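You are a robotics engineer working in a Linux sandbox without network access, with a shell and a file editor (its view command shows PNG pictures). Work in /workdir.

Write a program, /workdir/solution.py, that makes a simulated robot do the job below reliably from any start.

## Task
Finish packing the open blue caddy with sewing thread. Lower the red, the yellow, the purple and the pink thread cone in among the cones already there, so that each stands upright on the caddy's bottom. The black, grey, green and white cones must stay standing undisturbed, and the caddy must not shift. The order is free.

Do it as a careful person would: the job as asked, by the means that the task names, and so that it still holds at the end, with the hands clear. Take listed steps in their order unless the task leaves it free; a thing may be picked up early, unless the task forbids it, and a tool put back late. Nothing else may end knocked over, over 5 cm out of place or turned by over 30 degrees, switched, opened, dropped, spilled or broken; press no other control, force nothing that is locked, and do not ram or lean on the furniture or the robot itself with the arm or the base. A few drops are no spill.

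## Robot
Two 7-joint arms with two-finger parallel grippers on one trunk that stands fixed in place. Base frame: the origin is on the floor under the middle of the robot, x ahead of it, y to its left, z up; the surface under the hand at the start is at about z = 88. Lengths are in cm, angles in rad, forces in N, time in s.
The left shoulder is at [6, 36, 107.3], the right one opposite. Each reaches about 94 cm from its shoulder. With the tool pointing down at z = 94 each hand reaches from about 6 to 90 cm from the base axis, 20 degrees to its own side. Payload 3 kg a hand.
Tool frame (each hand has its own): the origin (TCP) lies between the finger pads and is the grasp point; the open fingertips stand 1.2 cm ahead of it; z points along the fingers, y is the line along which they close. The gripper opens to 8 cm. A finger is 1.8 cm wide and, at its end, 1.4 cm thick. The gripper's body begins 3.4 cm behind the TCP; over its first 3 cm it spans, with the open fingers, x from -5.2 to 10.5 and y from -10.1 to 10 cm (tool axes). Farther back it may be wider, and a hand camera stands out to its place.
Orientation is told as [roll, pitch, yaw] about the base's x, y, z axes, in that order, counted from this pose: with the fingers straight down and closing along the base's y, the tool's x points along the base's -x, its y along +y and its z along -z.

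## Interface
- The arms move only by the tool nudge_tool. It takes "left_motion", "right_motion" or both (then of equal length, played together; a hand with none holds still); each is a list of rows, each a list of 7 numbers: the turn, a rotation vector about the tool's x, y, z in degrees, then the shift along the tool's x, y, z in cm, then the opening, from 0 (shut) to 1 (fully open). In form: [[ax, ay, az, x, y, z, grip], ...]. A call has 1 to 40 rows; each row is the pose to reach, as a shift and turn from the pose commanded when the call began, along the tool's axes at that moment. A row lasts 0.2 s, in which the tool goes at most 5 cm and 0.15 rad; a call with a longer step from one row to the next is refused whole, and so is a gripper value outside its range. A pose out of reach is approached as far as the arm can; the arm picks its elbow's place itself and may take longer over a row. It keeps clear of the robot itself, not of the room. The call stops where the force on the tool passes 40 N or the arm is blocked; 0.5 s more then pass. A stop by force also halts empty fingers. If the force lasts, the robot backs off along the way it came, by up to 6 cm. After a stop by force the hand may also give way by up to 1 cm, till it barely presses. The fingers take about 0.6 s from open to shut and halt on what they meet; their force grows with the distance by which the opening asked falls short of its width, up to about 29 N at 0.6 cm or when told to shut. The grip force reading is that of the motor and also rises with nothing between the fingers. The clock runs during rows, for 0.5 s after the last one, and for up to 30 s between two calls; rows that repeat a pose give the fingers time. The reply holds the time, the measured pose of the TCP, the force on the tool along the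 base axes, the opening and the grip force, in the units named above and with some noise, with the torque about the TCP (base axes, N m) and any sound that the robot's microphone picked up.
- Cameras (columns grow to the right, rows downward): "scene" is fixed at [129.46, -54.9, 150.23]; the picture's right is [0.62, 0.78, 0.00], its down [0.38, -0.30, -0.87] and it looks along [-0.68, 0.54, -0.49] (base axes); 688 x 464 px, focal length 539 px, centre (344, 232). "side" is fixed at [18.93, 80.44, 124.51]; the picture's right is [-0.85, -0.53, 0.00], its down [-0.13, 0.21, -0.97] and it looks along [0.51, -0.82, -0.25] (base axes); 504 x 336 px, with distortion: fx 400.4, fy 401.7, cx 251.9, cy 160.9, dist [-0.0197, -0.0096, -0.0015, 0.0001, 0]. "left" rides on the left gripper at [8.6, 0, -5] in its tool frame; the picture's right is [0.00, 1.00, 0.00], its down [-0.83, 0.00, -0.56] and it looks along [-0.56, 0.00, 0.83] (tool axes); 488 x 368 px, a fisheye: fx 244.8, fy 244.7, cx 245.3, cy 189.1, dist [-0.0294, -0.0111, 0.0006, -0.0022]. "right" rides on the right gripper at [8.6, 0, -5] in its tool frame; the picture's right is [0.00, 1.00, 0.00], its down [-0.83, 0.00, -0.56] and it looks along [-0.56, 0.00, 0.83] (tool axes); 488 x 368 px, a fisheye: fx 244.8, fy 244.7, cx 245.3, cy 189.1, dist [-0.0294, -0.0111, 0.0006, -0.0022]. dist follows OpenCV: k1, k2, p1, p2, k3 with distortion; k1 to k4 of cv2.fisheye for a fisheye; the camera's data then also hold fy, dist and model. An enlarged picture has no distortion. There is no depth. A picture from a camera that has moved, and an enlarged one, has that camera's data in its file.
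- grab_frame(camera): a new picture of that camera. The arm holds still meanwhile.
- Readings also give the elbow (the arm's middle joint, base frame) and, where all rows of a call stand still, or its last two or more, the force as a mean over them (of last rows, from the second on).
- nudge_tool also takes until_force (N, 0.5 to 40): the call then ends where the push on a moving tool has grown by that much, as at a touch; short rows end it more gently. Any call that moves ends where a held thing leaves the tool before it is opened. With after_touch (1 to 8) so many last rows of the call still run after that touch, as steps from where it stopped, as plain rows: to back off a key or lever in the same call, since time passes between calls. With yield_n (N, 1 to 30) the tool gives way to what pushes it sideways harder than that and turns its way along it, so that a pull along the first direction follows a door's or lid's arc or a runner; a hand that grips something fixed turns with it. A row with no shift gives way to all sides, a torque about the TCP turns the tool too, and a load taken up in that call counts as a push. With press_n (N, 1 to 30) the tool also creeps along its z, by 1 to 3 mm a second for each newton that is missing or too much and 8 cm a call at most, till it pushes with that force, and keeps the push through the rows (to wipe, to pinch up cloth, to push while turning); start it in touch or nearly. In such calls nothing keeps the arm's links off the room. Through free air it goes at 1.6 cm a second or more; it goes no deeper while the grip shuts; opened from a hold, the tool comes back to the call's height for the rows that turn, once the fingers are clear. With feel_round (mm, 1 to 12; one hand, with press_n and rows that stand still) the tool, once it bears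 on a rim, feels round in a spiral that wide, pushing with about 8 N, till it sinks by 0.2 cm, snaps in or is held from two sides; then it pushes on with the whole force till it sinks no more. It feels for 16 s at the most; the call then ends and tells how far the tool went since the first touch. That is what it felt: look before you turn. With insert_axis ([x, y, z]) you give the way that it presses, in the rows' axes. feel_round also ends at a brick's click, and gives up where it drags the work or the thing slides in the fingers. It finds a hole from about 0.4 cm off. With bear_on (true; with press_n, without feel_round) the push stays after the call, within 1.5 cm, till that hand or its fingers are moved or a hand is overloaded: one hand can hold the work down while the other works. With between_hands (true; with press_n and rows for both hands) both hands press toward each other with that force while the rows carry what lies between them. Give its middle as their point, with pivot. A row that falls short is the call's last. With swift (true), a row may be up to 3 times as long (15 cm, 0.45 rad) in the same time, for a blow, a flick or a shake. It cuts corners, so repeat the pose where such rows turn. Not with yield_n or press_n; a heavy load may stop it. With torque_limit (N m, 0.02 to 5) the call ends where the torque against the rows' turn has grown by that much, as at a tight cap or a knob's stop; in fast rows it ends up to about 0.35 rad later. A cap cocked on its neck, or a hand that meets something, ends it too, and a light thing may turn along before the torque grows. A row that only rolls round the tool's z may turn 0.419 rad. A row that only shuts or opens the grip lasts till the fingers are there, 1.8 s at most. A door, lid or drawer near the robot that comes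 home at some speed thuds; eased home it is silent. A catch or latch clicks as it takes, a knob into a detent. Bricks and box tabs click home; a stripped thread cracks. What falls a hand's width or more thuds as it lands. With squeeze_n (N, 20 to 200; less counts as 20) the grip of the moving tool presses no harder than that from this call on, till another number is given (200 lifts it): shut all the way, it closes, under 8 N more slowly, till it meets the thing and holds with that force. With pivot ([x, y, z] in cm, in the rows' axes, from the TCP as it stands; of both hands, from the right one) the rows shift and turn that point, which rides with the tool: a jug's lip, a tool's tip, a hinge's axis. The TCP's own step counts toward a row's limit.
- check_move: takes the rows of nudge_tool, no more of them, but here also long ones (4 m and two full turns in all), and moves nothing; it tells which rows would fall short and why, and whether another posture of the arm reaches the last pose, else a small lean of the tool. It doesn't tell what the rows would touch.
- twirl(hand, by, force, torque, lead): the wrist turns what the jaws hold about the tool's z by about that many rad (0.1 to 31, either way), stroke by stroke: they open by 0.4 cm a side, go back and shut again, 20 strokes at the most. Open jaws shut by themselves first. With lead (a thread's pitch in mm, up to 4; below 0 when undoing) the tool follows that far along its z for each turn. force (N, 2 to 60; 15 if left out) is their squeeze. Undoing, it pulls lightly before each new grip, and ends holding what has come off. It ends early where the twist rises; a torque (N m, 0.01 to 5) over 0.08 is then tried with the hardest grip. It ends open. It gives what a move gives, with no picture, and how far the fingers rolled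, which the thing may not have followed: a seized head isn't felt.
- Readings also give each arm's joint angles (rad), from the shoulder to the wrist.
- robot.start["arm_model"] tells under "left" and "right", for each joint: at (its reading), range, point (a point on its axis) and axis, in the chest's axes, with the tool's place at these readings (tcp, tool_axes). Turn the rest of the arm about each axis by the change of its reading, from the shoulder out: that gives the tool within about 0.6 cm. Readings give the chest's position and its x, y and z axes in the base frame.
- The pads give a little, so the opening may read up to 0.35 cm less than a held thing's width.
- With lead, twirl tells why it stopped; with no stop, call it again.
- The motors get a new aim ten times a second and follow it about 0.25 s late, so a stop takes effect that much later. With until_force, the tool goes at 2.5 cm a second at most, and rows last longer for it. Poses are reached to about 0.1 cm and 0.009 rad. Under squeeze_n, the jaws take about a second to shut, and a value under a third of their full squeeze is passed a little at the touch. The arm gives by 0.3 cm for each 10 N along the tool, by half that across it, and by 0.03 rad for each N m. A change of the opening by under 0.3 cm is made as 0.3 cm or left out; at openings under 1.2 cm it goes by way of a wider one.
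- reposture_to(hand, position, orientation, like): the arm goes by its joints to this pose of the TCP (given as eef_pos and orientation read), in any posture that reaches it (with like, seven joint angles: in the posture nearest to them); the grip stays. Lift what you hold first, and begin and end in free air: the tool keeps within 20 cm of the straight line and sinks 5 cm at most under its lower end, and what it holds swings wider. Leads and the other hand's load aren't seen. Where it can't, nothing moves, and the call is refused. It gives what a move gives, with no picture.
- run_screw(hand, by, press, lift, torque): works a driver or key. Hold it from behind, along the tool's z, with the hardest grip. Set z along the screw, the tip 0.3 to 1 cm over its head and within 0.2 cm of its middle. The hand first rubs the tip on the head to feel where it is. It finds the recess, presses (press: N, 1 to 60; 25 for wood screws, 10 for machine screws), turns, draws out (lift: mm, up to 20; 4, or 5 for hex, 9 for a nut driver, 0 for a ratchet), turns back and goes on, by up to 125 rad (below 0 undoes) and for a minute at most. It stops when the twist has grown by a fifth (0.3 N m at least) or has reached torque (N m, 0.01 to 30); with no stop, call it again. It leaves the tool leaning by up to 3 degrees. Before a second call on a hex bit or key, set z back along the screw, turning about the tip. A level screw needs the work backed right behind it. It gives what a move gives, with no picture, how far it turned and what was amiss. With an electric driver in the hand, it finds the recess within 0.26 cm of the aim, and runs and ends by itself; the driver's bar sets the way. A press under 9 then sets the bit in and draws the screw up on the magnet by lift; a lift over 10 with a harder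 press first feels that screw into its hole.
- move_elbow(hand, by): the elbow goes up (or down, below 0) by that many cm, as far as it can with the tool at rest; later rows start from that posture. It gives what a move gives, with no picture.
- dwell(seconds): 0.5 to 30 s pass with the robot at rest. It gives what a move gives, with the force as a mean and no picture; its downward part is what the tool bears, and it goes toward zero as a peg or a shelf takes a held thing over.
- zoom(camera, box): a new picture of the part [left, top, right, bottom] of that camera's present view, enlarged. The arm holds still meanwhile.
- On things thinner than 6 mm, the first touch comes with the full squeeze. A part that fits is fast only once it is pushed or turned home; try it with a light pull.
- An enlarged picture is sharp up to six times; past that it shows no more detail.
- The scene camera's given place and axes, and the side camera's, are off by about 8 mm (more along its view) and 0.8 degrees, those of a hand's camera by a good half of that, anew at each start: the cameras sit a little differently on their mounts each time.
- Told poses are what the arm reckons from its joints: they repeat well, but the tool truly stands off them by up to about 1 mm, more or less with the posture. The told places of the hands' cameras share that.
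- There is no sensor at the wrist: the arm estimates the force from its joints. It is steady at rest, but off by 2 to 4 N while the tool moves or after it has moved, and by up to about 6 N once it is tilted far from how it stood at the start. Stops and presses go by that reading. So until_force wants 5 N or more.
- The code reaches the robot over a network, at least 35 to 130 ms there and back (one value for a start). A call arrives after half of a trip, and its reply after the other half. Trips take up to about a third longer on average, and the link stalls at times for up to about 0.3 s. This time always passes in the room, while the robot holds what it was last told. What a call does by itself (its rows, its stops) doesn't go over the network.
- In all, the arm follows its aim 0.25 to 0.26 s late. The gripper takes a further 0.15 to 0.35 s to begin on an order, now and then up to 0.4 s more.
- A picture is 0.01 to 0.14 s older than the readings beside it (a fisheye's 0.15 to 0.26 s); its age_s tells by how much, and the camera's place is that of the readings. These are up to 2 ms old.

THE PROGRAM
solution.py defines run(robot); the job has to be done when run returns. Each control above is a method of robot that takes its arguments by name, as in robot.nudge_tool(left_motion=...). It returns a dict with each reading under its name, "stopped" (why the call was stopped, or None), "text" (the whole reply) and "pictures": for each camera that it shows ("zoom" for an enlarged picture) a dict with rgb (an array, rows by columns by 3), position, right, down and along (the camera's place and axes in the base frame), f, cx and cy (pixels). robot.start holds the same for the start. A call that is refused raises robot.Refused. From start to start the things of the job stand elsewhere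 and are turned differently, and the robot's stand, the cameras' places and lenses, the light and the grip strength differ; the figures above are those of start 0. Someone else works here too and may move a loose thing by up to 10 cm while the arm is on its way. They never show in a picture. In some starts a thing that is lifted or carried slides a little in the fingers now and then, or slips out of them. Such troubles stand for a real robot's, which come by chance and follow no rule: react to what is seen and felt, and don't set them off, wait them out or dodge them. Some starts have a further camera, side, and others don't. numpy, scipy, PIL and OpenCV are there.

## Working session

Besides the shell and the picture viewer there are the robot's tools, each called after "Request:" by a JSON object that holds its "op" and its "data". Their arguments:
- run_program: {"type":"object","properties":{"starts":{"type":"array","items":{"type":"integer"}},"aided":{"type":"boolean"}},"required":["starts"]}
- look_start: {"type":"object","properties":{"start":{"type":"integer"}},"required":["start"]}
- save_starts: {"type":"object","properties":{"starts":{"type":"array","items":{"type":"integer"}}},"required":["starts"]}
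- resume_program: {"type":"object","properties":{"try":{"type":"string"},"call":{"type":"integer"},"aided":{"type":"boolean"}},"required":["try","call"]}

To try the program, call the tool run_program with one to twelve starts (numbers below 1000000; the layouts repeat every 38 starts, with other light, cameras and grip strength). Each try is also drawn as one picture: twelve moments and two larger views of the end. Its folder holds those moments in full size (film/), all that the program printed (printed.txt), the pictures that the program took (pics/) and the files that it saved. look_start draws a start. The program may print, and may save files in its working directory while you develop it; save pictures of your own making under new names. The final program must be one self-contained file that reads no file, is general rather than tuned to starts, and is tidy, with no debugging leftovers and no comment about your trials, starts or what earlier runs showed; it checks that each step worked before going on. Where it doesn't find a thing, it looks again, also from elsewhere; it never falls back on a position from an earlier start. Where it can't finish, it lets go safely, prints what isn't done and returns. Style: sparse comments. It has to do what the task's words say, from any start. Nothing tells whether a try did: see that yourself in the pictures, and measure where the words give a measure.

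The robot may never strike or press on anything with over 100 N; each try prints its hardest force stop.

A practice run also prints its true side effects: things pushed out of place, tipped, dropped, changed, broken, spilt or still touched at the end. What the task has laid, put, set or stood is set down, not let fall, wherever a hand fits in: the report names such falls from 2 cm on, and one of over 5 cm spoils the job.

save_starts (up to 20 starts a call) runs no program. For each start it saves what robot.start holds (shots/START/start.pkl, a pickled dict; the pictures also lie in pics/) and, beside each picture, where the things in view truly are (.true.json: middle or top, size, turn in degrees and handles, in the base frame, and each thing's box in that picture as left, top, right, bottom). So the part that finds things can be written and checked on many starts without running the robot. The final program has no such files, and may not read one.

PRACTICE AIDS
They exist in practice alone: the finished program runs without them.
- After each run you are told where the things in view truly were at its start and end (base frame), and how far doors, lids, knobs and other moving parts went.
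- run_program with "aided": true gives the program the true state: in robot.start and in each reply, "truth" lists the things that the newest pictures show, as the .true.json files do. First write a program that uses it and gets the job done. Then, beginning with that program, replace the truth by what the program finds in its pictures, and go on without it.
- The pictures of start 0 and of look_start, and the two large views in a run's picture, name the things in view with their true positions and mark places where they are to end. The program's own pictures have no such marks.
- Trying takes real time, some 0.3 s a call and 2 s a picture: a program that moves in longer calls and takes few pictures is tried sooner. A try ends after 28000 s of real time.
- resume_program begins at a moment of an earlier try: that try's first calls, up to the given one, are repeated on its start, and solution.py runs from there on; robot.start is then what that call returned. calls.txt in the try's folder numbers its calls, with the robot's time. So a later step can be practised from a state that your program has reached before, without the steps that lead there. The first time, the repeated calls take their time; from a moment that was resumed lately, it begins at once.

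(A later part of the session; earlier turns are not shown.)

Request:
{"op": "run_program", "data": {"starts": [126,127,128,129,130,131,132,133,134,135,136,137]}}

```text
start 126: the program ran to its end; ended at 329 s after 154 calls; force stops 0; side effects: none; picture: runs/032_start126/film.png
truly, at the start (base frame, cm): thread cone middle [55.6, 15.8, 93.7], turned 175.0 degrees; room caddy top [79.3, -7.0, 88.3], turned -90.0 degrees; thread cone middle [90.4, 25.4, 93.7], turned -168.0 degrees; thread cone middle [59.9, -21.1, 93.7], turned 30.0 degrees; thread cone middle [79.7, -26.9, 93.7], turned 1.0 degrees; thread cone middle [85.8, 3.5, 94.1], turned 180.0 degrees; thread cone middle [85.8, -17.5, 94.1], turned 180.0 degrees; thread cone middle [72.8, 3.5, 94.1], turned 180.0 degrees; thread cone middle [72.8, -17.5, 94.1], turned 180.0 degrees; film sleeve middle [75.0, 40.0, 88.0], its own corners [[85.0, 53.0, 88.0], [65.0, 53.0, 88.0], [65.0, 27.0, 88.0], [85.0, 27.0, 88.0]], 100% lying open; room caddy middle [79.3, -7.0, 93.0], turned -90.0 degrees; bag sealer timer dial middle [96.8, 25.0, 91.2], turned to -80.0 degrees (shut -80.0, open 80.0); bag sealer arm middle [102.0, 35.7, 103.9], turned to -0.0 degrees (shut 0.0, open 18.0); laundry list pad middle [68.0, -53.0, 88.4], turned -86.0 degrees
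truly, at the end (base frame, cm): thread cone middle [79.4, -1.8, 94.1], turned -170.0 degrees; room caddy top [79.3, -7.0, 88.3], turned -90.0 degrees; thread cone middle [73.5, -7.0, 94.1], turned 168.0 degrees; thread cone middle [85.3, -7.2, 94.1], turned 47.0 degrees; thread cone middle [79.2, -12.6, 94.1], turned 29.0 degrees; thread cone middle [85.8, 3.5, 94.1], turned 180.0 degrees; thread cone middle [85.8, -17.5, 94.1], turned 180.0 degrees; thread cone middle [72.8, 3.5, 94.1], turned 180.0 degrees; thread cone middle [72.8, -17.5, 94.1], turned 180.0 degrees; laundry list pad middle [68.0, -53.0, 88.4], turned -86.0 degrees; film sleeve middle [75.0, 40.0, 88.0], its own corners [[85.0, 53.0, 88.0], [65.0, 53.0, 88.0], [65.0, 27.0, 88.0], [85.0, 27.0, 88.0]], 100% lying open
truly, parts that move: bag sealer timer dial turns from -80 (shut) to 80 (open) degrees: -80 at the start, -80 to -80 on the way, -80 at the end; bag sealer arm turns from 0 (shut) to 18 (open) degrees: -0 at the start, -0 to -0 on the way, -0 at the end; tickets drawer slides from 0 (shut) to 390 (open) mm: 0 at the start, 0 to 0 on the way, 0 at the end
purple: the cone is not where it was; looking for it again
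All four cones stand in the caddy.

start 127: the program ran to its end; ended at 558 s after 276 calls; force stops 0; side effects: none; picture: runs/032_start127/film.png
truly, at the start (base frame, cm): thread cone middle [65.7, 38.1, 93.7], turned 75.0 degrees; room caddy top [80.0, -8.9, 88.3], turned -90.0 degrees; thread cone middle [95.5, 30.3, 93.7], turned 20.0 degrees; thread cone middle [59.9, -20.7, 93.7], turned -58.0 degrees; thread cone middle [82.8, -35.3, 93.7], turned 36.0 degrees; thread cone middle [86.5, 1.6, 94.1], turned 180.0 degrees; thread cone middle [86.5, -19.4, 94.1], turned -180.0 degrees; thread cone middle [73.5, 1.6, 94.1], turned 180.0 degrees; thread cone middle [73.5, -19.4, 94.1], turned 180.0 degrees; room caddy middle [80.0, -8.9, 93.0], turned -90.0 degrees; film sleeve middle [80.0, 45.0, 88.0], its own corners [[90.0, 58.0, 88.0], [70.0, 58.0, 88.0], [70.0, 32.0, 88.0], [90.0, 32.0, 88.0]], 100% lying open; laundry list pad middle [73.0, -48.0, 88.4], turned -86.0 degrees
truly, at the end (base frame, cm): thread cone middle [80.2, -3.3, 94.1], turned 90.0 degrees; room caddy top [80.0, -8.9, 88.3], turned -90.0 degrees; thread cone middle [74.2, -8.7, 94.1], turned -6.0 degrees; thread cone middle [79.9, -14.6, 94.1], turned 12.0 degrees; thread cone middle [85.9, -8.9, 94.1], turned 75.0 degrees; thread cone middle [86.5, 1.6, 94.1], turned -180.0 degrees; thread cone middle [86.5, -19.4, 94.1], turned -180.0 degrees; thread cone middle [73.5, 1.6, 94.1], turned -180.0 degrees; thread cone middle [73.5, -19.4, 94.1], turned -180.0 degrees; laundry list pad middle [73.0, -48.0, 88.4], turned -86.0 degrees
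truly, parts that move: tickets drawer slides from 0 (shut) to 390 (open) mm: 0 at the start, 0 to 0 on the way, 0 at the end; ticket printer power switch turns from 0 (shut) to 24 (open) degrees: -0 at the start, -0 to -0 on the way, -0 at the end; ticket printer print key slides from 0 (shut) to 3 (open) mm: -0 at the start, -0 to -0 on the way, -0 at the end; bag sealer arm turns from 0 (shut) to 18 (open) degrees: -0 at the start, -0 to -0 on the way, -0 at the end; bag sealer timer dial turns from -80 (shut) to 80 (open) degrees: -80 at the start, -80 to -80 on the way, -80 at the end
purple: the cone is not where it was; looking for it again
red: the cone had to be put back; looking at everything again
red: the cone slipped out; looking for it again
red: the cone slipped out; looking for it again
yellow: the cone slipped out; looking for it again
All four cones stand in the caddy.

start 128: the program ran to its end; ended at 460 s after 212 calls; force stops 0; side effects: none; picture: runs/032_start128/film.png
truly, at the start (base frame, cm): thread cone middle [63.2, 22.0, 93.7], turned 59.0 degrees; room caddy top [83.7, -2.0, 88.3], turned -90.0 degrees; thread cone middle [91.9, 44.1, 93.7], turned 45.0 degrees; thread cone middle [78.1, -26.5, 93.7], turned -90.0 degrees; thread cone middle [92.8, -44.8, 93.7], turned 38.0 degrees; thread cone middle [90.2, 8.5, 94.1], turned 180.0 degrees; thread cone middle [90.2, -12.5, 94.1], turned 180.0 degrees; thread cone middle [77.2, 8.5, 94.1], turned 180.0 degrees; thread cone middle [77.2, -12.5, 94.1], turned 180.0 degrees; room caddy middle [83.7, -2.0, 93.0], turned -90.0 degrees; laundry list pad middle [68.0, -48.0, 88.4], turned -86.0 degrees; film sleeve middle [75.0, 45.0, 88.0], its own corners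 [[85.0, 58.0, 88.0], [65.0, 58.0, 88.0], [65.0, 32.0, 88.0], [85.0, 32.0, 88.0]], 100% lying open
truly, at the end (base frame, cm): thread cone middle [83.7, 3.7, 94.1], turned 70.0 degrees; room caddy top [83.7, -2.0, 88.3], turned -90.0 degrees; thread cone middle [77.8, -1.9, 94.1], turned 12.0 degrees; thread cone middle [83.5, -8.0, 94.1], turned -87.0 degrees; thread cone middle [89.3, -2.3, 94.1], turned 40.0 degrees; thread cone middle [90.2, 8.5, 94.1], turned 180.0 degrees; thread cone middle [90.2, -12.5, 94.1], turned 180.0 degrees; thread cone middle [77.2, 8.5, 94.1], turned 180.0 degrees; thread cone middle [77.2, -12.5, 94.1], turned 180.0 degrees; laundry list pad middle [68.0, -48.0, 88.4], turned -86.0 degrees; film sleeve middle [75.0, 45.0, 88.0], its own corners [[85.0, 58.0, 88.0], [65.0, 58.0, 88.0], [65.0, 32.0, 88.0], [85.0, 32.0, 88.0]], 100% lying open
truly, parts that move: bag sealer timer dial turns from -80 (shut) to 80 (open) degrees: -80 at the start, -80 to -80 on the way, -80 at the end; bag sealer arm turns from 0 (shut) to 18 (open) degrees: -0 at the start, -0 to -0 on the way, -0 at the end; ticket printer print key slides from 0 (shut) to 3 (open) mm: -0 at the start, -0 to -0 on the way, -0 at the end; ticket printer power switch turns from 0 (shut) to 24 (open) degrees: -0 at the start, -0 to -0 on the way, -0 at the end; ticket printer lid turns from 0 (shut) to 95 (open) degrees: -0 at the start, -0 to -0 on the way, -0 at the end; tickets drawer slides from 0 (shut) to 390 (open) mm: 0 at the start, 0 to 0 on the way, 0 at the end
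pink: the cone is not where it was; looking for it again
red: the cone had to be put back; looking at everything again
All four cones stand in the caddy.

start 129: the program ran to its end; ended at 330 s after 153 calls; force stops 0; side effects: none; picture: runs/032_start129/film.png
truly, at the start (base frame, cm): thread cone middle [59.3, 18.7, 93.7], turned 13.0 degrees; room caddy top [64.4, -2.0, 88.3], turned -90.0 degrees; thread cone middle [89.6, 34.4, 93.7], turned 120.0 degrees; thread cone middle [59.7, -27.8, 93.7], turned 19.0 degrees; thread cone middle [92.8, -20.2, 93.7], turned 5.0 degrees; thread cone middle [70.9, 8.5, 94.1], turned -180.0 degrees; thread cone middle [70.9, -12.5, 94.1], turned -180.0 degrees; thread cone middle [57.9, 8.5, 94.1], turned 180.0 degrees; thread cone middle [57.9, -12.5, 94.1], turned 180.0 degrees; room caddy middle [64.4, -2.0, 93.0], turned -90.0 degrees; film sleeve middle [75.0, 45.0, 88.0], its own corners [[85.0, 58.0, 88.0], [65.0, 58.0, 88.0], [65.0, 32.0, 88.0], [85.0, 32.0, 88.0]], 100% lying open; laundry list pad middle [68.0, -48.0, 88.4], turned -86.0 degrees
truly, at the end (base frame, cm): thread cone middle [64.5, 3.9, 94.1], turned 62.0 degrees; room caddy top [64.4, -2.0, 88.3], turned -90.0 degrees; thread cone middle [58.4, -1.9, 94.1], turned 95.0 degrees; thread cone middle [64.5, -7.7, 94.1], turned 97.0 degrees; thread cone middle [70.3, -2.0, 94.1], turned 29.0 degrees; thread cone middle [70.9, 8.5, 94.1], turned -180.0 degrees; thread cone middle [70.9, -12.5, 94.1], turned -180.0 degrees; thread cone middle [57.9, 8.5, 94.1], turned -180.0 degrees; thread cone middle [57.9, -12.5, 94.1], turned -180.0 degrees; laundry list pad middle [68.0, -48.0, 88.4], turned -86.0 degrees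; film sleeve middle [75.0, 45.0, 88.0], its own corners [[85.0, 58.0, 88.0], [65.0, 58.0, 88.0], [65.0, 32.0, 88.0], [85.0, 32.0, 88.0]], 100% lying open
truly, parts that move: tickets drawer slides from 0 (shut) to 390 (open) mm: 0 at the start, 0 to 0 on the way, 0 at the end; bag sealer timer dial turns from -80 (shut) to 80 (open) degrees: -80 at the start, -80 to -80 on the way, -80 at the end; bag sealer arm turns from 0 (shut) to 18 (open) degrees: -0 at the start, -0 to -0 on the way, -0 at the end
pink: the cone is not where it was; looking for it again
All four cones stand in the caddy.

start 130: the program ran to its end; ended at 580 s after 268 calls; force stops 0; side effects: none; picture: runs/032_start130/film.png
truly, at the start (base frame, cm): thread cone middle [91.4, 28.9, 93.7], turned -164.0 degrees; thread cone middle [71.5, 17.0, 93.7], turned -71.0 degrees; thread cone middle [62.6, -19.0, 93.7], turned -131.0 degrees; thread cone middle [84.9, -48.3, 93.7], turned -159.0 degrees; thread cone middle [89.1, 3.5, 94.1], turned 180.0 degrees; thread cone middle [89.1, -17.5, 94.1], turned 180.0 degrees; thread cone middle [76.1, 3.5, 94.1], turned 180.0 degrees; thread cone middle [76.1, -17.5, 94.1], turned 180.0 degrees
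truly, at the end (base frame, cm): thread cone middle [76.7, -7.0, 94.1], turned 169.0 degrees; room caddy top [82.6, -7.0, 88.3], turned -90.0 degrees; thread cone middle [82.5, -1.4, 94.1], turned -49.0 degrees; thread cone middle [82.7, -12.8, 94.1], turned -146.0 degrees; thread cone middle [88.4, -7.3, 94.1], turned 5.0 degrees; thread cone middle [89.1, 3.5, 94.1], turned 180.0 degrees; thread cone middle [89.1, -17.5, 94.1], turned 180.0 degrees; thread cone middle [76.1, 3.5, 94.1], turned 180.0 degrees; thread cone middle [76.1, -17.5, 94.1], turned 180.0 degrees; laundry list pad middle [68.0, -53.0, 88.4], turned -86.0 degrees; film sleeve middle [75.0, 40.0, 88.0], its own corners [[85.0, 53.0, 88.0], [65.0, 53.0, 88.0], [65.0, 27.0, 88.0], [85.0, 27.0, 88.0]], 100% lying open
truly, parts that move: bag sealer timer dial turns from -80 (shut) to 80 (open) degrees: -80 at the start, -80 to -80 on the way, -80 at the end; bag sealer arm turns from 0 (shut) to 18 (open) degrees: -0 at the start, -0 to -0 on the way, -0 at the end; tickets drawer slides from 0 (shut) to 390 (open) mm: 0 at the start, 0 to 0 on the way, 0 at the end; ticket printer print key slides from 0 (shut) to 3 (open) mm: -0 at the start, -0 to -0 on the way, -0 at the end; ticket printer power switch turns from 0 (shut) to 24 (open) degrees: -0 at the start, -0 to -0 on the way, -0 at the end; ticket printer lid turns from 0 (shut) to 95 (open) degrees: -0 at the start, -0 to -0 on the way, -0 at the end
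purple: the cone slipped out; looking for it again
pink: the cone slipped out; looking for it again
pink: the cone slipped out; looking for it again
purple: the cone is not where it was; looking for it again
All four cones stand in the caddy.

start 131: the program ran to its end; ended at 396 s after 192 calls; force stops 0; side effects: none; picture: runs/032_start131/film.png
truly, at the start (base frame, cm): thread cone middle [58.8, 21.6, 93.7], turned 77.0 degrees; room caddy top [75.0, -3.1, 88.3], turned -90.0 degrees; thread cone middle [88.9, 22.4, 93.7], turned 12.0 degrees; thread cone middle [61.2, -25.8, 93.7], turned 96.0 degrees; thread cone middle [82.7, -45.9, 93.7], turned -97.0 degrees; thread cone middle [81.5, 7.4, 94.1], turned 180.0 degrees; thread cone middle [81.5, -13.6, 94.1], turned 180.0 degrees; thread cone middle [68.5, 7.4, 94.1], turned 180.0 degrees; thread cone middle [68.5, -13.6, 94.1], turned 180.0 degrees; laundry list pad middle [68.0, -53.0, 88.4], turned -86.0 degrees; room caddy middle [75.0, -3.1, 93.0], turned -90.0 degrees; film sleeve middle [75.0, 40.0, 88.0], its own corners [[85.0, 53.0, 88.0], [65.0, 53.0, 88.0], [65.0, 27.0, 88.0], [85.0, 27.0, 88.0]], 100% lying open; bag sealer timer dial middle [96.8, 25.0, 91.2], turned to -80.0 degrees (shut -80.0, open 80.0); bag sealer arm middle [102.0, 35.7, 103.9], turned to -0.0 degrees (shut 0.0, open 18.0); ink pad middle [74.0, -71.0, 88.6], turned -90.0 degrees
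truly, at the end (base frame, cm): thread cone middle [75.1, 2.8, 94.1], turned 87.0 degrees; room caddy top [75.0, -3.1, 88.3], turned -90.0 degrees; thread cone middle [69.3, -2.8, 94.1], turned -10.0 degrees; thread cone middle [74.8, -8.7, 94.1], turned 106.0 degrees; thread cone middle [80.8, -3.1, 94.1], turned -56.0 degrees; thread cone middle [81.5, 7.4, 94.1], turned 180.0 degrees; thread cone middle [81.5, -13.6, 94.1], turned 180.0 degrees; thread cone middle [68.5, 7.4, 94.1], turned 180.0 degrees; thread cone middle [68.5, -13.6, 94.1], turned 180.0 degrees; laundry list pad middle [68.0, -53.0, 88.4], turned -86.0 degrees; film sleeve middle [75.0, 40.0, 88.0], its own corners [[85.0, 53.0, 88.0], [65.0, 53.0, 88.0], [65.0, 27.0, 88.0], [85.0, 27.0, 88.0]], 100% lying open
truly, parts that move: bag sealer timer dial turns from -80 (shut) to 80 (open) degrees: -80 at the start, -80 to -80 on the way, -80 at the end; bag sealer arm turns from 0 (shut) to 18 (open) degrees: -0 at the start, -0 to -0 on the way, -0 at the end; ticket printer print key slides from 0 (shut) to 3 (open) mm: -0 at the start, -0 to -0 on the way, -0 at the end; ticket printer lid turns from 0 (shut) to 95 (open) degrees: -0 at the start, -0 to -0 on the way, -0 at the end; ticket printer power switch turns from 0 (shut) to 24 (open) degrees: -0 at the start, -0 to -0 on the way, -0 at the end; tickets drawer slides from 0 (shut) to 390 (open) mm: 0 at the start, 0 to 0 on the way, 0 at the end
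pink: the cone slipped out; looking for it again
purple: the cone slipped out; looking for it again
All four cones stand in the caddy.

start 132: the program ran to its end; ended at 562 s after 277 calls; force stops 0; side effects: none; picture: runs/032_start132/film.png
truly, at the start (base frame, cm): thread cone middle [58.7, 20.1, 93.7], turned -94.0 degrees; room caddy top [75.0, -16.6, 88.3], turned -90.0 degrees; thread cone middle [88.7, 21.6, 93.7], turned -63.0 degrees; thread cone middle [63.3, -40.3, 93.7], turned 17.0 degrees; thread cone middle [89.7, -56.5, 93.7], turned -43.0 degrees; thread cone middle [81.5, -6.1, 94.1], turned 180.0 degrees; thread cone middle [81.5, -27.1, 94.1], turned 180.0 degrees; thread cone middle [68.5, -6.1, 94.1], turned 180.0 degrees; thread cone middle [68.5, -27.1, 94.1], turned 180.0 degrees; laundry list pad middle [68.0, -53.0, 88.4], turned -86.0 degrees; room caddy middle [75.0, -16.6, 93.0], turned -90.0 degrees; film sleeve middle [75.0, 40.0, 88.0], its own corners [[85.0, 53.0, 88.0], [65.0, 53.0, 88.0], [65.0, 27.0, 88.0], [85.0, 27.0, 88.0]], 100% lying open; bag sealer timer dial middle [96.8, 25.0, 91.2], turned to -80.0 degrees (shut -80.0, open 80.0)
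truly, at the end (base frame, cm): thread cone middle [75.4, -11.4, 94.1], turned -71.0 degrees; room caddy top [75.0, -16.6, 88.3], turned -90.0 degrees; thread cone middle [69.0, -16.5, 94.1], turned -73.0 degrees; thread cone middle [74.8, -22.5, 94.1], turned 107.0 degrees; thread cone middle [80.9, -17.2, 94.1], turned 14.0 degrees; thread cone middle [81.5, -6.1, 94.1], turned -180.0 degrees; thread cone middle [81.5, -27.1, 94.1], turned -180.0 degrees; thread cone middle [68.5, -6.1, 94.1], turned -180.0 degrees; thread cone middle [68.5, -27.1, 94.1], turned -180.0 degrees; laundry list pad middle [68.0, -53.0, 88.4], turned -86.0 degrees; film sleeve middle [75.0, 40.0, 88.0], its own corners [[85.0, 53.0, 88.0], [65.0, 53.0, 88.0], [65.0, 27.0, 88.0], [85.0, 27.0, 88.0]], 100% lying open
truly, parts that move: bag sealer timer dial turns from -80 (shut) to 80 (open) degrees: -80 at the start, -80 to -80 on the way, -80 at the end; tickets drawer slides from 0 (shut) to 390 (open) mm: 0 at the start, 0 to 0 on the way, 0 at the end; bag sealer arm turns from 0 (shut) to 18 (open) degrees: -0 at the start, -0 to -0 on the way, -0 at the end; ticket printer print key slides from 0 (shut) to 3 (open) mm: -0 at the start, -0 to -0 on the way, -0 at the end; ticket printer power switch turns from 0 (shut) to 24 (open) degrees: -0 at the start, -0 to -0 on the way, -0 at the end; ticket printer lid turns from 0 (shut) to 95 (open) degrees: -0 at the start, -0 to -0 on the way, -0 at the end
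red: the cone slipped out; looking for it again
red: the cone slipped out; looking for it again
red: the cone slipped out; looking for it again
yellow: the cone slipped out; looking for it again
yellow: the cone slipped out; looking for it again
yellow: the cone slipped out; looking for it again
All four cones stand in the caddy.

start 133: the program ran to its end; ended at 461 s after 222 calls; force stops 0; side effects: none; picture: runs/032_start133/film.png
truly, at the start (base frame, cm): thread cone middle [53.4, 18.9, 93.7], turned -134.0 degrees; room caddy top [65.5, -2.0, 88.3], turned -90.0 degrees; thread cone middle [57.9, 40.5, 93.7], turned 159.0 degrees; thread cone middle [52.7, -34.3, 93.7], turned -95.0 degrees; thread cone middle [77.5, -27.6, 93.7], turned -168.0 degrees; thread cone middle [72.0, 8.5, 94.1], turned 180.0 degrees; thread cone middle [72.0, -12.5, 94.1], turned 180.0 degrees; thread cone middle [59.0, 8.5, 94.1], turned 180.0 degrees; thread cone middle [59.0, -12.5, 94.1], turned 180.0 degrees; room caddy middle [65.5, -2.0, 93.0], turned -90.0 degrees; laundry list pad middle [68.0, -48.0, 88.4], turned -86.0 degrees
truly, at the end (base frame, cm): thread cone middle [65.5, 3.5, 94.1], turned -127.0 degrees; room caddy top [65.5, -2.0, 88.3], turned -90.0 degrees; thread cone middle [59.5, -2.3, 94.1], turned 133.0 degrees; thread cone middle [71.6, -2.1, 94.1], turned -74.0 degrees; thread cone middle [65.6, -7.7, 94.1], turned -150.0 degrees; thread cone middle [72.0, 8.5, 94.1], turned 180.0 degrees; thread cone middle [72.0, -12.5, 94.1], turned 180.0 degrees; thread cone middle [59.0, 8.5, 94.1], turned 180.0 degrees; thread cone middle [59.0, -12.5, 94.1], turned 180.0 degrees; laundry list pad middle [68.0,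 -48.0, 88.4], turned -86.0 degrees; film sleeve middle [74.9, 44.9, 88.0], its own corners [[84.9, 57.8, 88.0], [64.9, 57.9, 88.0], [64.8, 31.9, 88.0], [84.8, 31.8, 88.0]], 100% lying open
truly, parts that move: tickets drawer slides from 0 (shut) to 390 (open) mm: 0 at the start, 0 to 0 on the way, 0 at the end; bag sealer timer dial turns from -80 (shut) to 80 (open) degrees: -80 at the start, -80 to -80 on the way, -80 at the end; ticket printer power switch turns from 0 (shut) to 24 (open) degrees: -0 at the start, -0 to -0 on the way, -0 at the end; ticket printer print key slides from 0 (shut) to 3 (open) mm: -0 at the start, -0 to -0 on the way, -0 at the end; bag sealer arm turns from 0 (shut) to 18 (open) degrees: -0 at the start, -0 to -0 on the way, -0 at the end
yellow: the cone slipped out; looking for it again
All four cones stand in the caddy.

start 134: the program ran to its end; ended at 303 s after 147 calls; force stops 0; side effects: none; picture: runs/032_start134/film.png
truly, at the start (base frame, cm): thread cone middle [55.9, 26.9, 93.7], turned 67.0 degrees; thread cone middle [88.5, 27.1, 93.7], turned 24.0 degrees; thread cone middle [63.4, -28.3, 93.7], turned 5.0 degrees; thread cone middle [72.8, -22.8, 93.7], turned 32.0 degrees; thread cone middle [75.8, 8.5, 94.1], turned -180.0 degrees; thread cone middle [75.8, -12.5, 94.1], turned -180.0 degrees; thread cone middle [62.8, 8.5, 94.1], turned -180.0 degrees; thread cone middle [62.8, -12.5, 94.1], turned -180.0 degrees; film sleeve middle [75.0, 45.0, 88.0], its own corners [[85.0, 58.0, 88.0], [65.0, 58.0, 88.0], [65.0, 32.0, 88.0], [85.0, 32.0, 88.0]], 100% lying open; laundry list pad middle [68.0, -48.0, 88.4], turned -86.0 degrees; room caddy middle [69.3, -2.0, 93.0],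 turned -90.0 degrees; bag sealer timer dial middle [96.8, 30.0, 91.2], turned to -80.0 degrees (shut -80.0, open 80.0); bag sealer arm middle [102.0, 40.7, 103.9], turned to -0.0 degrees (shut 0.0, open 18.0)
truly, at the end (base frame, cm): thread cone middle [69.2, 3.7, 94.1], turned 65.0 degrees; room caddy top [69.3, -2.0, 88.3], turned -90.0 degrees; thread cone middle [63.4, -2.1, 94.1], turned 7.0 degrees; thread cone middle [75.2, -2.2, 94.1], turned 26.0 degrees; thread cone middle [69.4, -7.8, 94.1], turned 0.0 degrees; thread cone middle [75.8, 8.5, 94.1], turned -180.0 degrees; thread cone middle [75.8, -12.5, 94.1], turned -180.0 degrees; thread cone middle [62.8, 8.5, 94.1], turned -180.0 degrees; thread cone middle [62.8, -12.5, 94.1], turned -180.0 degrees; laundry list pad middle [68.0, -48.0, 88.4], turned -86.0 degrees; film sleeve middle [75.0, 45.0, 88.0], its own corners [[85.0, 58.0, 88.0], [65.0, 58.0, 88.0], [65.0, 32.0, 88.0], [85.0, 32.0, 88.0]], 100% lying open
truly, parts that move: bag sealer timer dial turns from -80 (shut) to 80 (open) degrees: -80 at the start, -80 to -80 on the way, -80 at the end; bag sealer arm turns from 0 (shut) to 18 (open) degrees: -0 at the start, -0 to -0 on the way, -0 at the end; tickets drawer slides from 0 (shut) to 390 (open) mm: 0 at the start, 0 to 0 on the way, 0 at the end
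All four cones stand in the caddy.

start 135: the program ran to its end; ended at 313 s after 149 calls; force stops 0; side effects: none; picture: runs/032_start135/film.png
truly, at the start (base frame, cm): thread cone middle [58.9, 10.0, 93.7], turned 156.0 degrees; room caddy top [82.0, -7.0, 88.3], turned -90.0 degrees; thread cone middle [84.6, 15.9, 93.7], turned -164.0 degrees; thread cone middle [87.8, -31.3, 93.7], turned 45.0 degrees; thread cone middle [83.8, -40.7, 93.7], turned -177.0 degrees; thread cone middle [88.5, 3.5, 94.1], turned 180.0 degrees; thread cone middle [88.5, -17.5, 94.1], turned 180.0 degrees; thread cone middle [75.5, 3.5, 94.1], turned 180.0 degrees; thread cone middle [75.5, -17.5, 94.1], turned 180.0 degrees; film sleeve middle [75.0, 40.0, 88.0], its own corners [[85.0, 53.0, 88.0], [65.0, 53.0, 88.0], [65.0, 27.0, 88.0], [85.0, 27.0, 88.0]], 100% lying open; laundry list pad middle [68.0, -53.0, 88.4], turned -86.0 degrees; room caddy middle [82.0, -7.0, 93.0], turned -90.0 degrees; bag sealer timer dial middle [96.8, 25.0, 91.2], turned to -80.0 degrees (shut -80.0, open 80.0)
truly, at the end (base frame, cm): thread cone middle [82.1, -1.5, 94.1], turned -174.0 degrees; room caddy top [82.0, -7.0, 88.3], turned -90.0 degrees; thread cone middle [76.2, -6.9, 94.1], turned 179.0 degrees; thread cone middle [81.9, -12.7, 94.1], turned 48.0 degrees; thread cone middle [87.9, -7.2, 94.1], turned -174.0 degrees; thread cone middle [88.5, 3.5, 94.1], turned 180.0 degrees; thread cone middle [88.5, -17.5, 94.1], turned 180.0 degrees; thread cone middle [75.5, 3.5, 94.1], turned 180.0 degrees; thread cone middle [75.5, -17.5, 94.1], turned 180.0 degrees; laundry list pad middle [68.0, -53.0, 88.4], turned -86.0 degrees; film sleeve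 middle [75.0, 40.0, 88.0], its own corners [[85.0, 53.0, 88.0], [65.0, 53.0, 88.0], [65.0, 27.0, 88.0], [85.0, 27.0, 88.0]], 100% lying open
truly, parts that move: bag sealer timer dial turns from -80 (shut) to 80 (open) degrees: -80 at the start, -80 to -80 on the way, -80 at the end; bag sealer arm turns from 0 (shut) to 18 (open) degrees: -0 at the start, -0 to -0 on the way, -0 at the end; ticket printer print key slides from 0 (shut) to 3 (open) mm: -0 at the start, -0 to -0 on the way, -0 at the end; ticket printer power switch turns from 0 (shut) to 24 (open) degrees: -0 at the start, -0 to -0 on the way, -0 at the end; ticket printer lid turns from 0 (shut) to 95 (open) degrees: -0 at the start, -0 to -0 on the way, -0 at the end; tickets drawer slides from 0 (shut) to 390 (open) mm: 0 at the start, 0 to 0 on the way, 0 at the end
All four cones stand in the caddy.

start 136: the program ran to its end; ended at 293 s after 144 calls; force stops 0; side effects: none; picture: runs/032_start136/film.png
truly, at the start (base frame, cm): thread cone middle [54.6, 30.4, 93.7], turned -50.0 degrees; room caddy top [68.1, 3.0, 88.3], turned -90.0 degrees; thread cone middle [90.3, 34.2, 93.7], turned -45.0 degrees; thread cone middle [58.8, -19.0, 93.7], turned 165.0 degrees; thread cone middle [69.1, -25.1, 93.7], turned -68.0 degrees; thread cone middle [74.6, 13.5, 94.1], turned 180.0 degrees; thread cone middle [74.6, -7.5, 94.1], turned 180.0 degrees; thread cone middle [61.6, 13.5, 94.1], turned 180.0 degrees; thread cone middle [61.6, -7.5, 94.1], turned 180.0 degrees; laundry list pad middle [68.0, -43.0, 88.4], turned -86.0 degrees; room caddy middle [68.1, 3.0, 93.0], turned -90.0 degrees; film sleeve middle [75.0, 50.0, 88.0], its own corners [[85.0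, 63.0, 88.0], [65.0, 63.0, 88.0], [65.0, 37.0, 88.0], [85.0, 37.0, 88.0]], 100% lying open
truly, at the end (base frame, cm): thread cone middle [68.1, 8.6, 94.1], turned -67.0 degrees; room caddy top [68.1, 3.0, 88.3], turned -90.0 degrees; thread cone middle [73.9, 3.0, 94.1], turned -80.0 degrees; thread cone middle [67.9, -2.8, 94.1], turned 146.0 degrees; thread cone middle [62.0, 3.1, 94.1], turned -61.0 degrees; thread cone middle [74.6, 13.5, 94.1], turned 180.0 degrees; thread cone middle [74.6, -7.5, 94.1], turned 180.0 degrees; thread cone middle [61.6, 13.5, 94.1], turned 180.0 degrees; thread cone middle [61.6, -7.5, 94.1], turned 180.0 degrees; laundry list pad middle [68.0, -43.0, 88.4], turned -86.0 degrees; film sleeve middle [75.0, 50.0, 88.0], its own corners [[85.0, 63.0, 88.0], [65.0, 63.0, 88.0], [65.0, 37.0, 88.0], [85.0, 37.0, 88.0]], 100% lying open
truly, parts that move: bag sealer arm turns from 0 (shut) to 18 (open) degrees: -0 at the start, -0 to -0 on the way, -0 at the end; bag sealer timer dial turns from -80 (shut) to 80 (open) degrees: -80 at the start, -80 to -80 on the way, -80 at the end; tickets drawer slides from 0 (shut) to 390 (open) mm: 0 at the start, 0 to 0 on the way, 0 at the end; ticket printer power switch turns from 0 (shut) to 24 (open) degrees: -0 at the start, -0 to -0 on the way, -0 at the end
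All four cones stand in the caddy.

start 137: the program ran to its end; ended at 322 s after 152 calls; force stops 0; side effects: none; picture: runs/032_start137/film.png
truly, at the start (base frame, cm): thread cone middle [70.2, 17.0, 93.7], turned -145.0 degrees; room caddy top [75.0, -9.4, 88.3], turned -90.0 degrees; thread cone middle [70.4, 26.8, 93.7], turned 81.0 degrees; thread cone middle [56.4, -16.3, 93.7], turned -123.0 degrees; thread cone middle [87.4, -40.5, 93.7], turned -81.0 degrees; thread cone middle [81.5, 1.1, 94.1], turned 180.0 degrees; thread cone middle [81.5, -19.9, 94.1], turned 180.0 degrees; thread cone middle [68.5, 1.1, 94.1], turned 180.0 degrees; thread cone middle [68.5, -19.9, 94.1], turned 180.0 degrees; film sleeve middle [75.0, 45.0, 88.0], its own corners [[85.0, 58.0, 88.0], [65.0, 58.0, 88.0], [65.0, 32.0, 88.0], [85.0, 32.0, 88.0]], 100% lying open; room caddy middle [75.0, -9.4, 93.0], turned -90.0 degrees; bag sealer timer dial middle [96.8, 30.0, 91.2], turned to -80.0 degrees (shut -80.0, open 80.0); laundry list pad middle [68.0, -48.0, 88.4], turned -86.0 degrees
truly, at the end (base frame, cm): thread cone middle [75.0, -3.7, 94.1], turned -114.0 degrees; room caddy top [75.0, -9.4, 88.3], turned -90.0 degrees; thread cone middle [69.2, -9.3, 94.1], turned 69.0 degrees; thread cone middle [75.0, -15.0, 94.1], turned -41.0 degrees; thread cone middle [80.7, -9.2, 94.1], turned -82.0 degrees; thread cone middle [81.5, 1.1, 94.1], turned 180.0 degrees; thread cone middle [81.5, -19.9, 94.1], turned 180.0 degrees; thread cone middle [68.5, 1.1, 94.1], turned 180.0 degrees; thread cone middle [68.5, -19.9, 94.1], turned 180.0 degrees; laundry list pad middle [68.0, -48.0, 88.4], turned -86.0 degrees; film sleeve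 middle [75.0, 45.0, 88.0], its own corners [[85.0, 58.0, 88.0], [65.0, 58.0, 88.0], [65.0, 32.0, 88.0], [85.0, 32.0, 88.0]], 100% lying open
truly, parts that move: bag sealer timer dial turns from -80 (shut) to 80 (open) degrees: -80 at the start, -80 to -80 on the way, -80 at the end; bag sealer arm turns from 0 (shut) to 18 (open) degrees: -0 at the start, -0 to -0 on the way, -0 at the end; tickets drawer slides from 0 (shut) to 390 (open) mm: 0 at the start, 0 to 0 on the way, 0 at the end; ticket printer print key slides from 0 (shut) to 3 (open) mm: -0 at the start, -0 to -0 on the way, -0 at the end; ticket printer power switch turns from 0 (shut) to 24 (open) degrees: -0 at the start, -0 to -0 on the way, -0 at the end; ticket printer lid turns from 0 (shut) to 95 (open) degrees: -0 at the start, -0 to -0 on the way, -0 at the end
purple: the cone is not where it was; looking for it again
All four cones stand in the caddy.
```

```bash
cd /workdir && sed -n 420,780p solution.py
```

```text
        self.fisheye = picture.get("model") == "fisheye"
        self.remount(mount)
        self.rgb = np.asarray(picture["rgb"], np.float32)
        self.rgb = self.rgb / self.counter_tint()
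        self.hsv = cv2.cvtColor(cv2.GaussianBlur(self.rgb, (0, 0), 0.8), cv2.COLOR_RGB2HSV)
        self.masks = {}

    def remount(self, mount):
        told = np.column_stack([self.picture[name] for name in ("right", "down", "along")])
        self.position = self.picture["position"] + told @ mount[:3]
        self.axes = told @ Rotation.from_rotvec(mount[3:], degrees=True).as_matrix()

    def project(self, points):
        local = (points - self.position) @ self.axes
        flat, depth = local[..., :2], local[..., 2:]
        if self.fisheye:
            radius = np.linalg.norm(flat, axis=-1, keepdims=True) + 1e-9
            angle = np.minimum(np.arctan2(radius, depth), 1.5)
            flat = flat / radius * angle * np.polyval([*self.dist[::-1], 1], angle ** 2)
        else:
            flat = flat / np.maximum(depth, 1.0)
            flat = flat * np.polyval([*self.dist[1::-1], 1], np.minimum((flat ** 2).sum(-1, keepdims=True), 1))
        return self.middle + self.focal * flat

    @staticmethod
    def sample(image, pixels):
        """The image's values at a two-dimensional array of pixels, NaN outside it."""
        return cv2.remap(image, pixels.astype(np.float32), None, cv2.INTER_LINEAR,
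                         borderMode=cv2.BORDER_CONSTANT, borderValue=(np.nan,) * 4)

    def counter_tint(self):
        seen = self.sample(self.rgb, self.project(lattice(range(45, 100), range(-65, 65), [TABLE])[:, :, 0]))
        least, most = seen.min(axis=2), seen.max(axis=2)
        pale = seen[(least > 0.6 * most) & (least > 60) & (most < 250)]
        return np.median(pale / pale.mean(axis=1, keepdims=True), axis=0) if len(pale) > 50 else np.float32(1)

    def mask(self, colour):
        if colour not in self.masks:
            hue, tolerance, least = COLOURS[colour]
            h, s, v = cv2.split(self.hsv)
            inside = (np.abs((h - hue + 180) % 360 - 180) < tolerance) & (s > least) & (v > 14)
            if colour in ("red", "pink"):
                deep = ndimage.binary_opening(inside & (s > DEEP_RED) & (v > 30), iterations=1)
                from_deep = cv2.distanceTransform((~deep).astype(np.uint8), cv2.DIST_L2, 3)
                inside &= from_deep < 20 if colour == "red" else from_deep > 5
            inside = cv2.medianBlur(inside.astype(np.uint8), 5)
            self.masks[colour] = ndimage.binary_fill_holes(inside).astype(np.float32)
        return self.masks[colour]

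    def outline(self, hull, count=120):
        """Points round a convex body's outline, their pixels and the outward normals there."""
        rays = hull - self.position
        toward = unit(unit(rays).mean(axis=0))
        flat = rays @ np.linalg.svd(toward[None])[2][1:].T / np.maximum(rays @ toward, 0.1)[:, None]
        loop = cv2.convexHull((1000 * flat).astype(np.float32), returnPoints=False).ravel()
        loop = np.r_[loop, loop[0]]
        run = np.r_[0, np.cumsum(np.linalg.norm(np.diff(flat[loop], axis=0), axis=1))]
        stations = (np.arange(count) + 0.5) / count * run[-1]
        points = np.column_stack([np.interp(stations, run, values) for values in hull[loop].T])
        pixels = self.project(points)
        normals = unit((np.roll(pixels, -1, axis=0) - np.roll(pixels, 1, axis=0))[:, ::-1] * [1, -1])
        return points, pixels, normals * np.sign(((pixels - pixels.mean(axis=0)) * normals).sum())

    def edges(self, shape, colour, origin, axes, reach):
        """Where the colour ends, looked for within reach (pixels) of the shape's outline."""
        points, pixels, normals = self.outline(origin + shape.hull @ axes.T)
        offsets = np.arange(-reach - 4, reach + 5)
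        profiles = self.sample(self.mask(colour), pixels[:, None] + offsets[:, None] * normals[:, None])
        in_view = np.isfinite(profiles[:, reach:reach + 9]).all(axis=1)
        if shape is THREAD:
            to_core = origin + 11.0 * axes[:, 2] - self.position
            in_view &= np.linalg.norm(np.cross(unit(points - self.position), to_core), axis=1) > 1.7
        step = ndimage.correlate1d(profiles, np.r_[np.ones(4), 0, -np.ones(4)] / 4, axis=1)[:, 4:-4]
        step = np.nan_to_num(step) - 0.2 * np.abs(offsets[4:-4]) / reach
        pixels = pixels + offsets[4:-4][step.argmax(axis=1), None] * normals
        # The edge lies where the colour is half way between that within and that without.
        across = self.sample(self.rgb, pixels[:, None] + np.arange(-4, 4.1, 0.5)[:, None] * normals[:, None])
        across -= (1.0 if colour == "blue" else 0.7) * across.mean(axis=2, keepdims=True)
        within, without = across[:, :3].mean(axis=1), across[:, -3:].mean(axis=1)
        contrast = ((within - without) ** 2).sum(axis=1)
        part = np.einsum("nkc,nc->nk", across[:, 3:-3] - without[:, None], within - without) / (contrast[:, None] + 1)
        pixels = pixels + 0.5 * (np.clip(part, 0, 1) - 0.5).sum(axis=1, keepdims=True) * normals
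        good = in_view & (step.max(axis=1) > 0.5) & (contrast > 60)
        share = good.sum() / max(in_view.sum(), 0.4 * len(good))
        return Edges((points[good] - origin) @ axes, pixels[good], normals[good], share)

    def misfit(self, edges, origin, axes):
        return ((self.project(origin + edges.points @ axes.T) - edges.pixels) * edges.normals).sum(axis=1)

    def filled(self, shape, colour, origins, axes):
        """How much of the shape shows the colour, for each of the origins."""
        values = self.sample(self.mask(colour), self.project(origins[:, None] + shape.filling @ axes.T))
        return np.nansum(values, axis=1) / np.maximum(np.isfinite(values).sum(axis=1), 0.5 * len(shape.filling))

    def disc(self, centres, radius):
        """From -1 to 1, how plainly a level disc is lighter than what surrounds it, for each of the centres."""
        within, without = (self.sample(self.rgb.mean(axis=2), self.project(centres[:, None] + rings([(r, 0)], 15)))
                           for r in (radius - 0.15, radius + 0.15))
        return np.nan_to_num(np.tanh((within - without) / 25)).mean(axis=1)

    def tint_errors(self, foot):
        """How unlike each of the shoulder tints that of the cone at foot is; its brightness counts for little."""
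        circles = rings([(1.8, 10.3), (0.9, CONE_HEIGHT)], 20).reshape(2, -1, 3)
        shoulder, tip = np.nanmedian(self.sample(self.rgb, self.project(foot + circles)), axis=1)
        errors = shoulder / (tip.mean() + 1) - np.array(list(SHOULDER_TINTS.values()))
        return np.linalg.norm(errors - 0.75 * errors.mean(axis=1, keepdims=True), axis=1)


def displaced(origin, axes, freedom, values):
    change = np.zeros(6)
    change[freedom] = values
    return origin + change[:3], Rotation.from_rotvec(change[3:], degrees=True).as_matrix() @ axes


def fit(view, shape, colour, origin, axes, freedom, doubt=2.0):
    """Move a shape, known to within doubt cm, till its outline lies on the colour's edges."""
    first = doubt * view.focal[0] / np.linalg.norm(origin + axes @ shape.filling.mean(axis=0) - view.position)
    for reach in np.geomspace(np.clip(first, 4, 45), 3, 5).round().astype(int):
        edges = view.edges(shape, colour, origin, axes, reach)
        if len(edges.points) < 12:
            return Sighting(origin, axes, 0.0)

        def residuals(values):
            return np.r_[view.misfit(edges, *displaced(origin, axes, freedom, values)), 0.3 * values]

        solution = least_squares(residuals, np.zeros(len(freedom)), loss="cauchy", f_scale=reach / 4, max_nfev=12)
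        origin, axes = displaced(origin, axes, freedom, solution.x)
    close = np.mean(np.abs(view.misfit(edges, origin, axes)) < 2)
    filled = view.filled(shape, colour, origin[None], axes)[0]
    return Sighting(origin, axes, float(close * edges.share * min(1, filled / 0.65)))


def search(view, shape, colour, height, turns, freedom):
    """Sightings of a shape anywhere on the counter, tried with each of the given axes; the best comes first."""
    size = np.ptp(shape.hull, axis=0)[0]
    places = lattice(np.arange(COUNTER_FRONT, 116, size / 8), np.arange(-80, 81, size / 8), [height]).reshape(-1, 3)
    found = []
    for axes in turns:
        filled = view.filled(shape, colour, places, axes)
        for _ in range(3):
            if filled.max() < 0.45:
                break
            near = np.linalg.norm(places - places[filled.argmax()], axis=1) < 1.2 * size
            start = places[near & (filled > 0.93 * filled.max())].mean(axis=0)
            found.append(fit(view, shape, colour, start, axes, freedom, size / 3))
            filled[near] = 0
    return sorted((seen for seen in found if seen.origin[0] > COUNTER_FRONT), key=lambda seen: -seen.match)


def standing_cones(view, colour, caddy):
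    return [seen for seen in search(view, THREAD, colour, TABLE, [UPRIGHT], STANDING)
            if seen.match > 0.6 and caddy.outside(seen.origin) > 1.5]


def lying_cones(view, colour, caddy):
    turns = [lying(tip) for tip in range(0, 360, 30)]
    return [seen for seen in search(view, THREAD, colour, TABLE + LYING_HEIGHT, turns, ON_COUNTER)
            if seen.match > 0.75 and caddy.outside(seen.origin) > 0]


def cones_in_caddy(view, caddy, known):
    """The feet, by colour, of the cones that stand in the caddy, found by the circles of their tips and shoulders.

    Which is which is told by their tints and by where they are known to have stood."""
    room = CADDY_HALF - CONE_RADIUS + 0.4
    spots = lattice(np.arange(-room[0], room[0], 0.15), np.arange(-room[1], room[1], 0.15), [0]).reshape(-1, 3)
    feet = caddy.world(spots[:, :2])
    plainness = (view.disc(feet + CONE_HEIGHT * UP, CORE_RADIUS) + view.disc(feet + 10.0 * UP, 2.27)) / 2
    found = []
    while plainness.max() > 0.38:
        found.append(feet[plainness.argmax()])
        plainness[np.linalg.norm(feet - found[-1], axis=1) < 5.5] = -1
    colours = list(SHOULDER_TINTS)
    costs = np.zeros((len(found), len(colours)))
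    for cost, foot in zip(costs, found):
        was_there = np.array([colour in known and apart(known[colour], foot) < 1.5 for colour in colours])
        cost += view.tint_errors(foot) ** 2 - 0.03 * np.isin(colours, FIXED) - 0.1 * was_there
    return {colours[tint]: found[cone] for cone, tint in zip(*linear_sum_assignment(costs))}


def bare_spots(view, hand):
    """Places on the hand's side of the counter with only its even, colourless top near them; the roomiest first."""
    places = lattice(range(44, 88), SIDE[hand] * np.arange(-10, 56), [TABLE])[:, :, 0]
    _, s, v = cv2.split(np.nan_to_num(view.sample(view.hsv, view.project(places))))
    bare = (ndimage.morphological_gradient(v, size=3) < 0.1 * v) & (s < 0.07) & (v > 0.45 * np.percentile(v, 90))
    room = ndimage.distance_transform_edt(np.pad(bare, 1))[1:-1, 1:-1]
    spots = []
    while room.max() > 4.5:
        spots.append(places.reshape(-1, 3)[room.argmax()])
        room[np.linalg.norm(places - spots[-1], axis=2) < 9] = 0
    return spots


def calibrate(views, things):
    """Adjust the hand cameras' mounts and the things' places till all outlines agree; returns the mounts.

    views lists (hand, view) pairs; things holds a Sighting for each colour and is brought up to date."""
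    def unpack(values):
        mounts = dict(zip(SIDE, values[:12].reshape(2, 6)))
        for hand, view in views:
            view.remount(mounts[hand])
        return mounts, {colour: displaced(thing.origin, thing.axes, ON_COUNTER, change * [1, 1, colour == "blue"])
                        for (colour, thing), change in zip(things.items(), values[12:].reshape(-1, 3))}

    def residuals(values):
        poses = unpack(values)[1]
        misfits = np.concatenate([view.misfit(edges, *poses[colour]) for view, colour, edges in outlines])
        softened = 0.2 * np.sign(misfits) * np.sqrt(np.log1p((misfits / 0.7) ** 2))
        return np.r_[softened, values[:12] / np.tile(MOUNT_DOUBT, 2), 0.05 * values[12:]]

    values = np.zeros(12 + 3 * len(things))
    for doubt in (2.5, 0.7):
        outlines = []
        for colour, pose in unpack(values)[1].items():
            shape, freedom = (BOX, ANYHOW) if colour == "blue" else (THREAD, [0, 1, 2])
            for _, view in views:
                seen = fit(view, shape, colour, *pose, freedom, doubt)
                if seen.match > 0.6 and np.linalg.norm(seen.origin - view.position) < 60:
                    edges = view.edges(shape, colour, seen.origin, seen.axes, 3)
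                    # The caddy's foot fades into its shadow, and a cone's core hides part of its shoulder.
                    sharp = (edges.points[:, 2] > 9.9) == (colour == "blue")
                    sharp &= np.abs(view.misfit(edges, seen.origin, seen.axes)) < 2
                    outlines.append((view, colour, Edges(*(part[sharp] for part in edges[:3]), edges.share)))
        values = least_squares(residuals, values).x
    mounts, poses = unpack(values)
    things.update({colour: Sighting(*pose, things[colour].match) for colour, pose in poses.items()})
    return mounts


# ---------------------------------------------------------------- the arms

def raised(pose):
    return pose._replace(point=at_height(pose.point, CARRY + 1))


class Arm:
    def __init__(self, robot, hand):
        self.robot, self.hand = robot, hand
        self.reply = robot.start
        self.grip = min(1.0, self.opening / FULL_OPENING)
        self.angles = np.zeros(3)
        self.aim_at_reading()

    @property
    def point(self):
        return np.array(self.reply[self.hand + "_eef_pos"], float)

    @property
    def axes(self):
        return Rotation.from_euler("xyz", self.reply[self.hand + "_orientation"]).as_matrix() @ FINGERS_DOWN

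    @property
    def opening(self):
        return self.reply[self.hand + "_opening"]

    @property
    def aim(self):
        return Pose(self.aim_point, *self.angles)

    def motion(self, poses):
        rows, last = [], np.zeros(3)
        for point, axes in poses:
            turn = Rotation.from_matrix(self.aim_axes.T @ axes).as_rotvec(degrees=True)
            last = min(turn, turn - 360 * unit(turn), key=lambda way: np.linalg.norm(way - last))
            rows.append([*last.tolist(), *((point - self.aim_point) @ self.aim_axes).tolist(), self.grip])
        return {self.hand + "_motion": rows}

    def between(self, begin, end, fractions):
        """(point, axes) poses on the straight way from one Pose to another."""
        poses = []
        for fraction in fractions:
            point, *angles = (first + fraction * (last - first) for first, last in zip(begin, end))
            poses.append((within_reach(self.hand, point, tool_axes(*angles)), tool_axes(*angles)))
        return poses

    def reaches(self, pick, place):
        """Whether the joints allow the way from here down to one Pose, and from there over to another."""
        stops = [self.aim, raised(pick), pick, raised(pick), raised(place), place]
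        poses = [pose for leg in zip(stops, stops[1:]) for pose in self.between(*leg, (1 / 3, 2 / 3, 1))]
        try:
            return "fall short" not in self.robot.check_move(**self.motion(poses))["text"]
        except self.robot.Refused:
            return False

    def aim_at_reading(self):
        self.aim_point, self.aim_axes = self.point, self.axes
        yaw, roll, pitch = Rotation.from_matrix(self.axes @ FINGERS_DOWN).as_euler("ZXY", degrees=True)
        self.angles = self.angles + ([yaw, -pitch, roll] - self.angles + 180) % 360 - 180

    def play(self, poses, **options):
        """Run through (point, axes) poses; returns why the last one was not reached, or None."""
        self.reply = self.robot.nudge_tool(**self.motion(poses), **options)
        point, axes = poses[-1]
        shift, turn = self.point - point, Rotation.from_matrix(self.axes @ axes.T).as_rotvec()
        if self.reply["stopped"] or np.linalg.norm(shift) > 0.7 or np.linalg.norm(turn) > 0.08:
            self.aim_at_reading()
            return self.reply["stopped"] or "the arm fell short"
        # Rows count from the commanded pose, which the readings only scatter about.
        self.aim_point, self.aim_axes = point + shift / 4, Rotation.from_rotvec(turn / 4).as_matrix() @ axes
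        return None

    def reposture(self, pose):
        """Go to a Pose by the joints, into a posture like the one that the arm began in."""
        self.reply = self.robot.reposture_to(hand=self.hand, position=pose.point.tolist(),
                                             orientation=np.radians([0, -pose.lean, pose.yaw]).tolist(),
                                             like=list(self.robot.start[self.hand + "_joint angles"]))
        self.angles = np.array(pose[1:], float)
        self.aim_at_reading()

    def raise_elbow(self):
        """The elbow creeps sideways from move to move, which shows in the third joint."""
        for _ in range(3):
            if abs(self.reply[self.hand + "_joint angles"][2]) > 0.3:
                self.reply = self.robot.move_elbow(hand=self.hand, by=10)

    def move(self, point, *angles, step=3.5, **options):
        """Go straight to a Pose, easing in and out, at no more than step cm a row. Angles left out stay as they are."""
        begin, end = self.aim, Pose(point, *angles, *self.angles[len(angles):])
        turn = np.linalg.norm(end[1:] - self.angles)
        count = int(np.ceil(max(np.linalg.norm(end.point - begin.point) / step, turn / 7.0))) + 2
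        if count > 36 or turn > 160:
            middle = [(first + last) / 2 for first, last in zip(begin, end)]
            return self.move(*middle, step=step, **options) or self.move(*end, step=step, **options)
        pace = np.minimum(np.minimum(np.arange(count), np.arange(count)[::-1]) + 1, 3)
        self.angles = np.array(end[1:], float)
        return self.play(self.between(begin, end, [*np.cumsum(pace) / pace.sum(), 1]), **options)

    def set_opening(self, opening):
        self.grip = float(opening / FULL_OPENING)
        return self.play([(self.aim_point, self.aim_axes)])

    def release(self, opening):
        """Open little by little, or the cone follows one of the fingers."""
        for step in np.arange(self.opening + 0.4, opening - 0.3, 0.4)[:2]:
            self.set_opening(step)
        self.set_opening(opening)

    def rise(self, z=CARRY, step=2.5):
        return self.move(at_height(self.aim_point, z), step=step) if self.aim_point[2] < z - 0.3 else None


# ---------------------------------------------------------------- the job

class Setback(Exception):
    """A step failed with the hand empty; the job goes on from a new look."""


class Obstacle(Setback):
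    """A step failed in a way that puts the whole map in doubt."""


class Impasse(Exception):
    """The job cannot go on."""


def lookouts(hand):
    """Poses from which a hand's camera sees its side of the counter. The first is where it waits."""
    return [Pose(np.array([x, SIDE[hand] * y, LOOKOUT_HEIGHT]), SIDE[hand] * yaw, lean) for x, y, yaw, lean in
            ((52, 42, -18, 12), (66, 42, 12, 10), (50, 18, -10, -12), (48, 50, 20, -10), (68, 20, -20, 10))]
```

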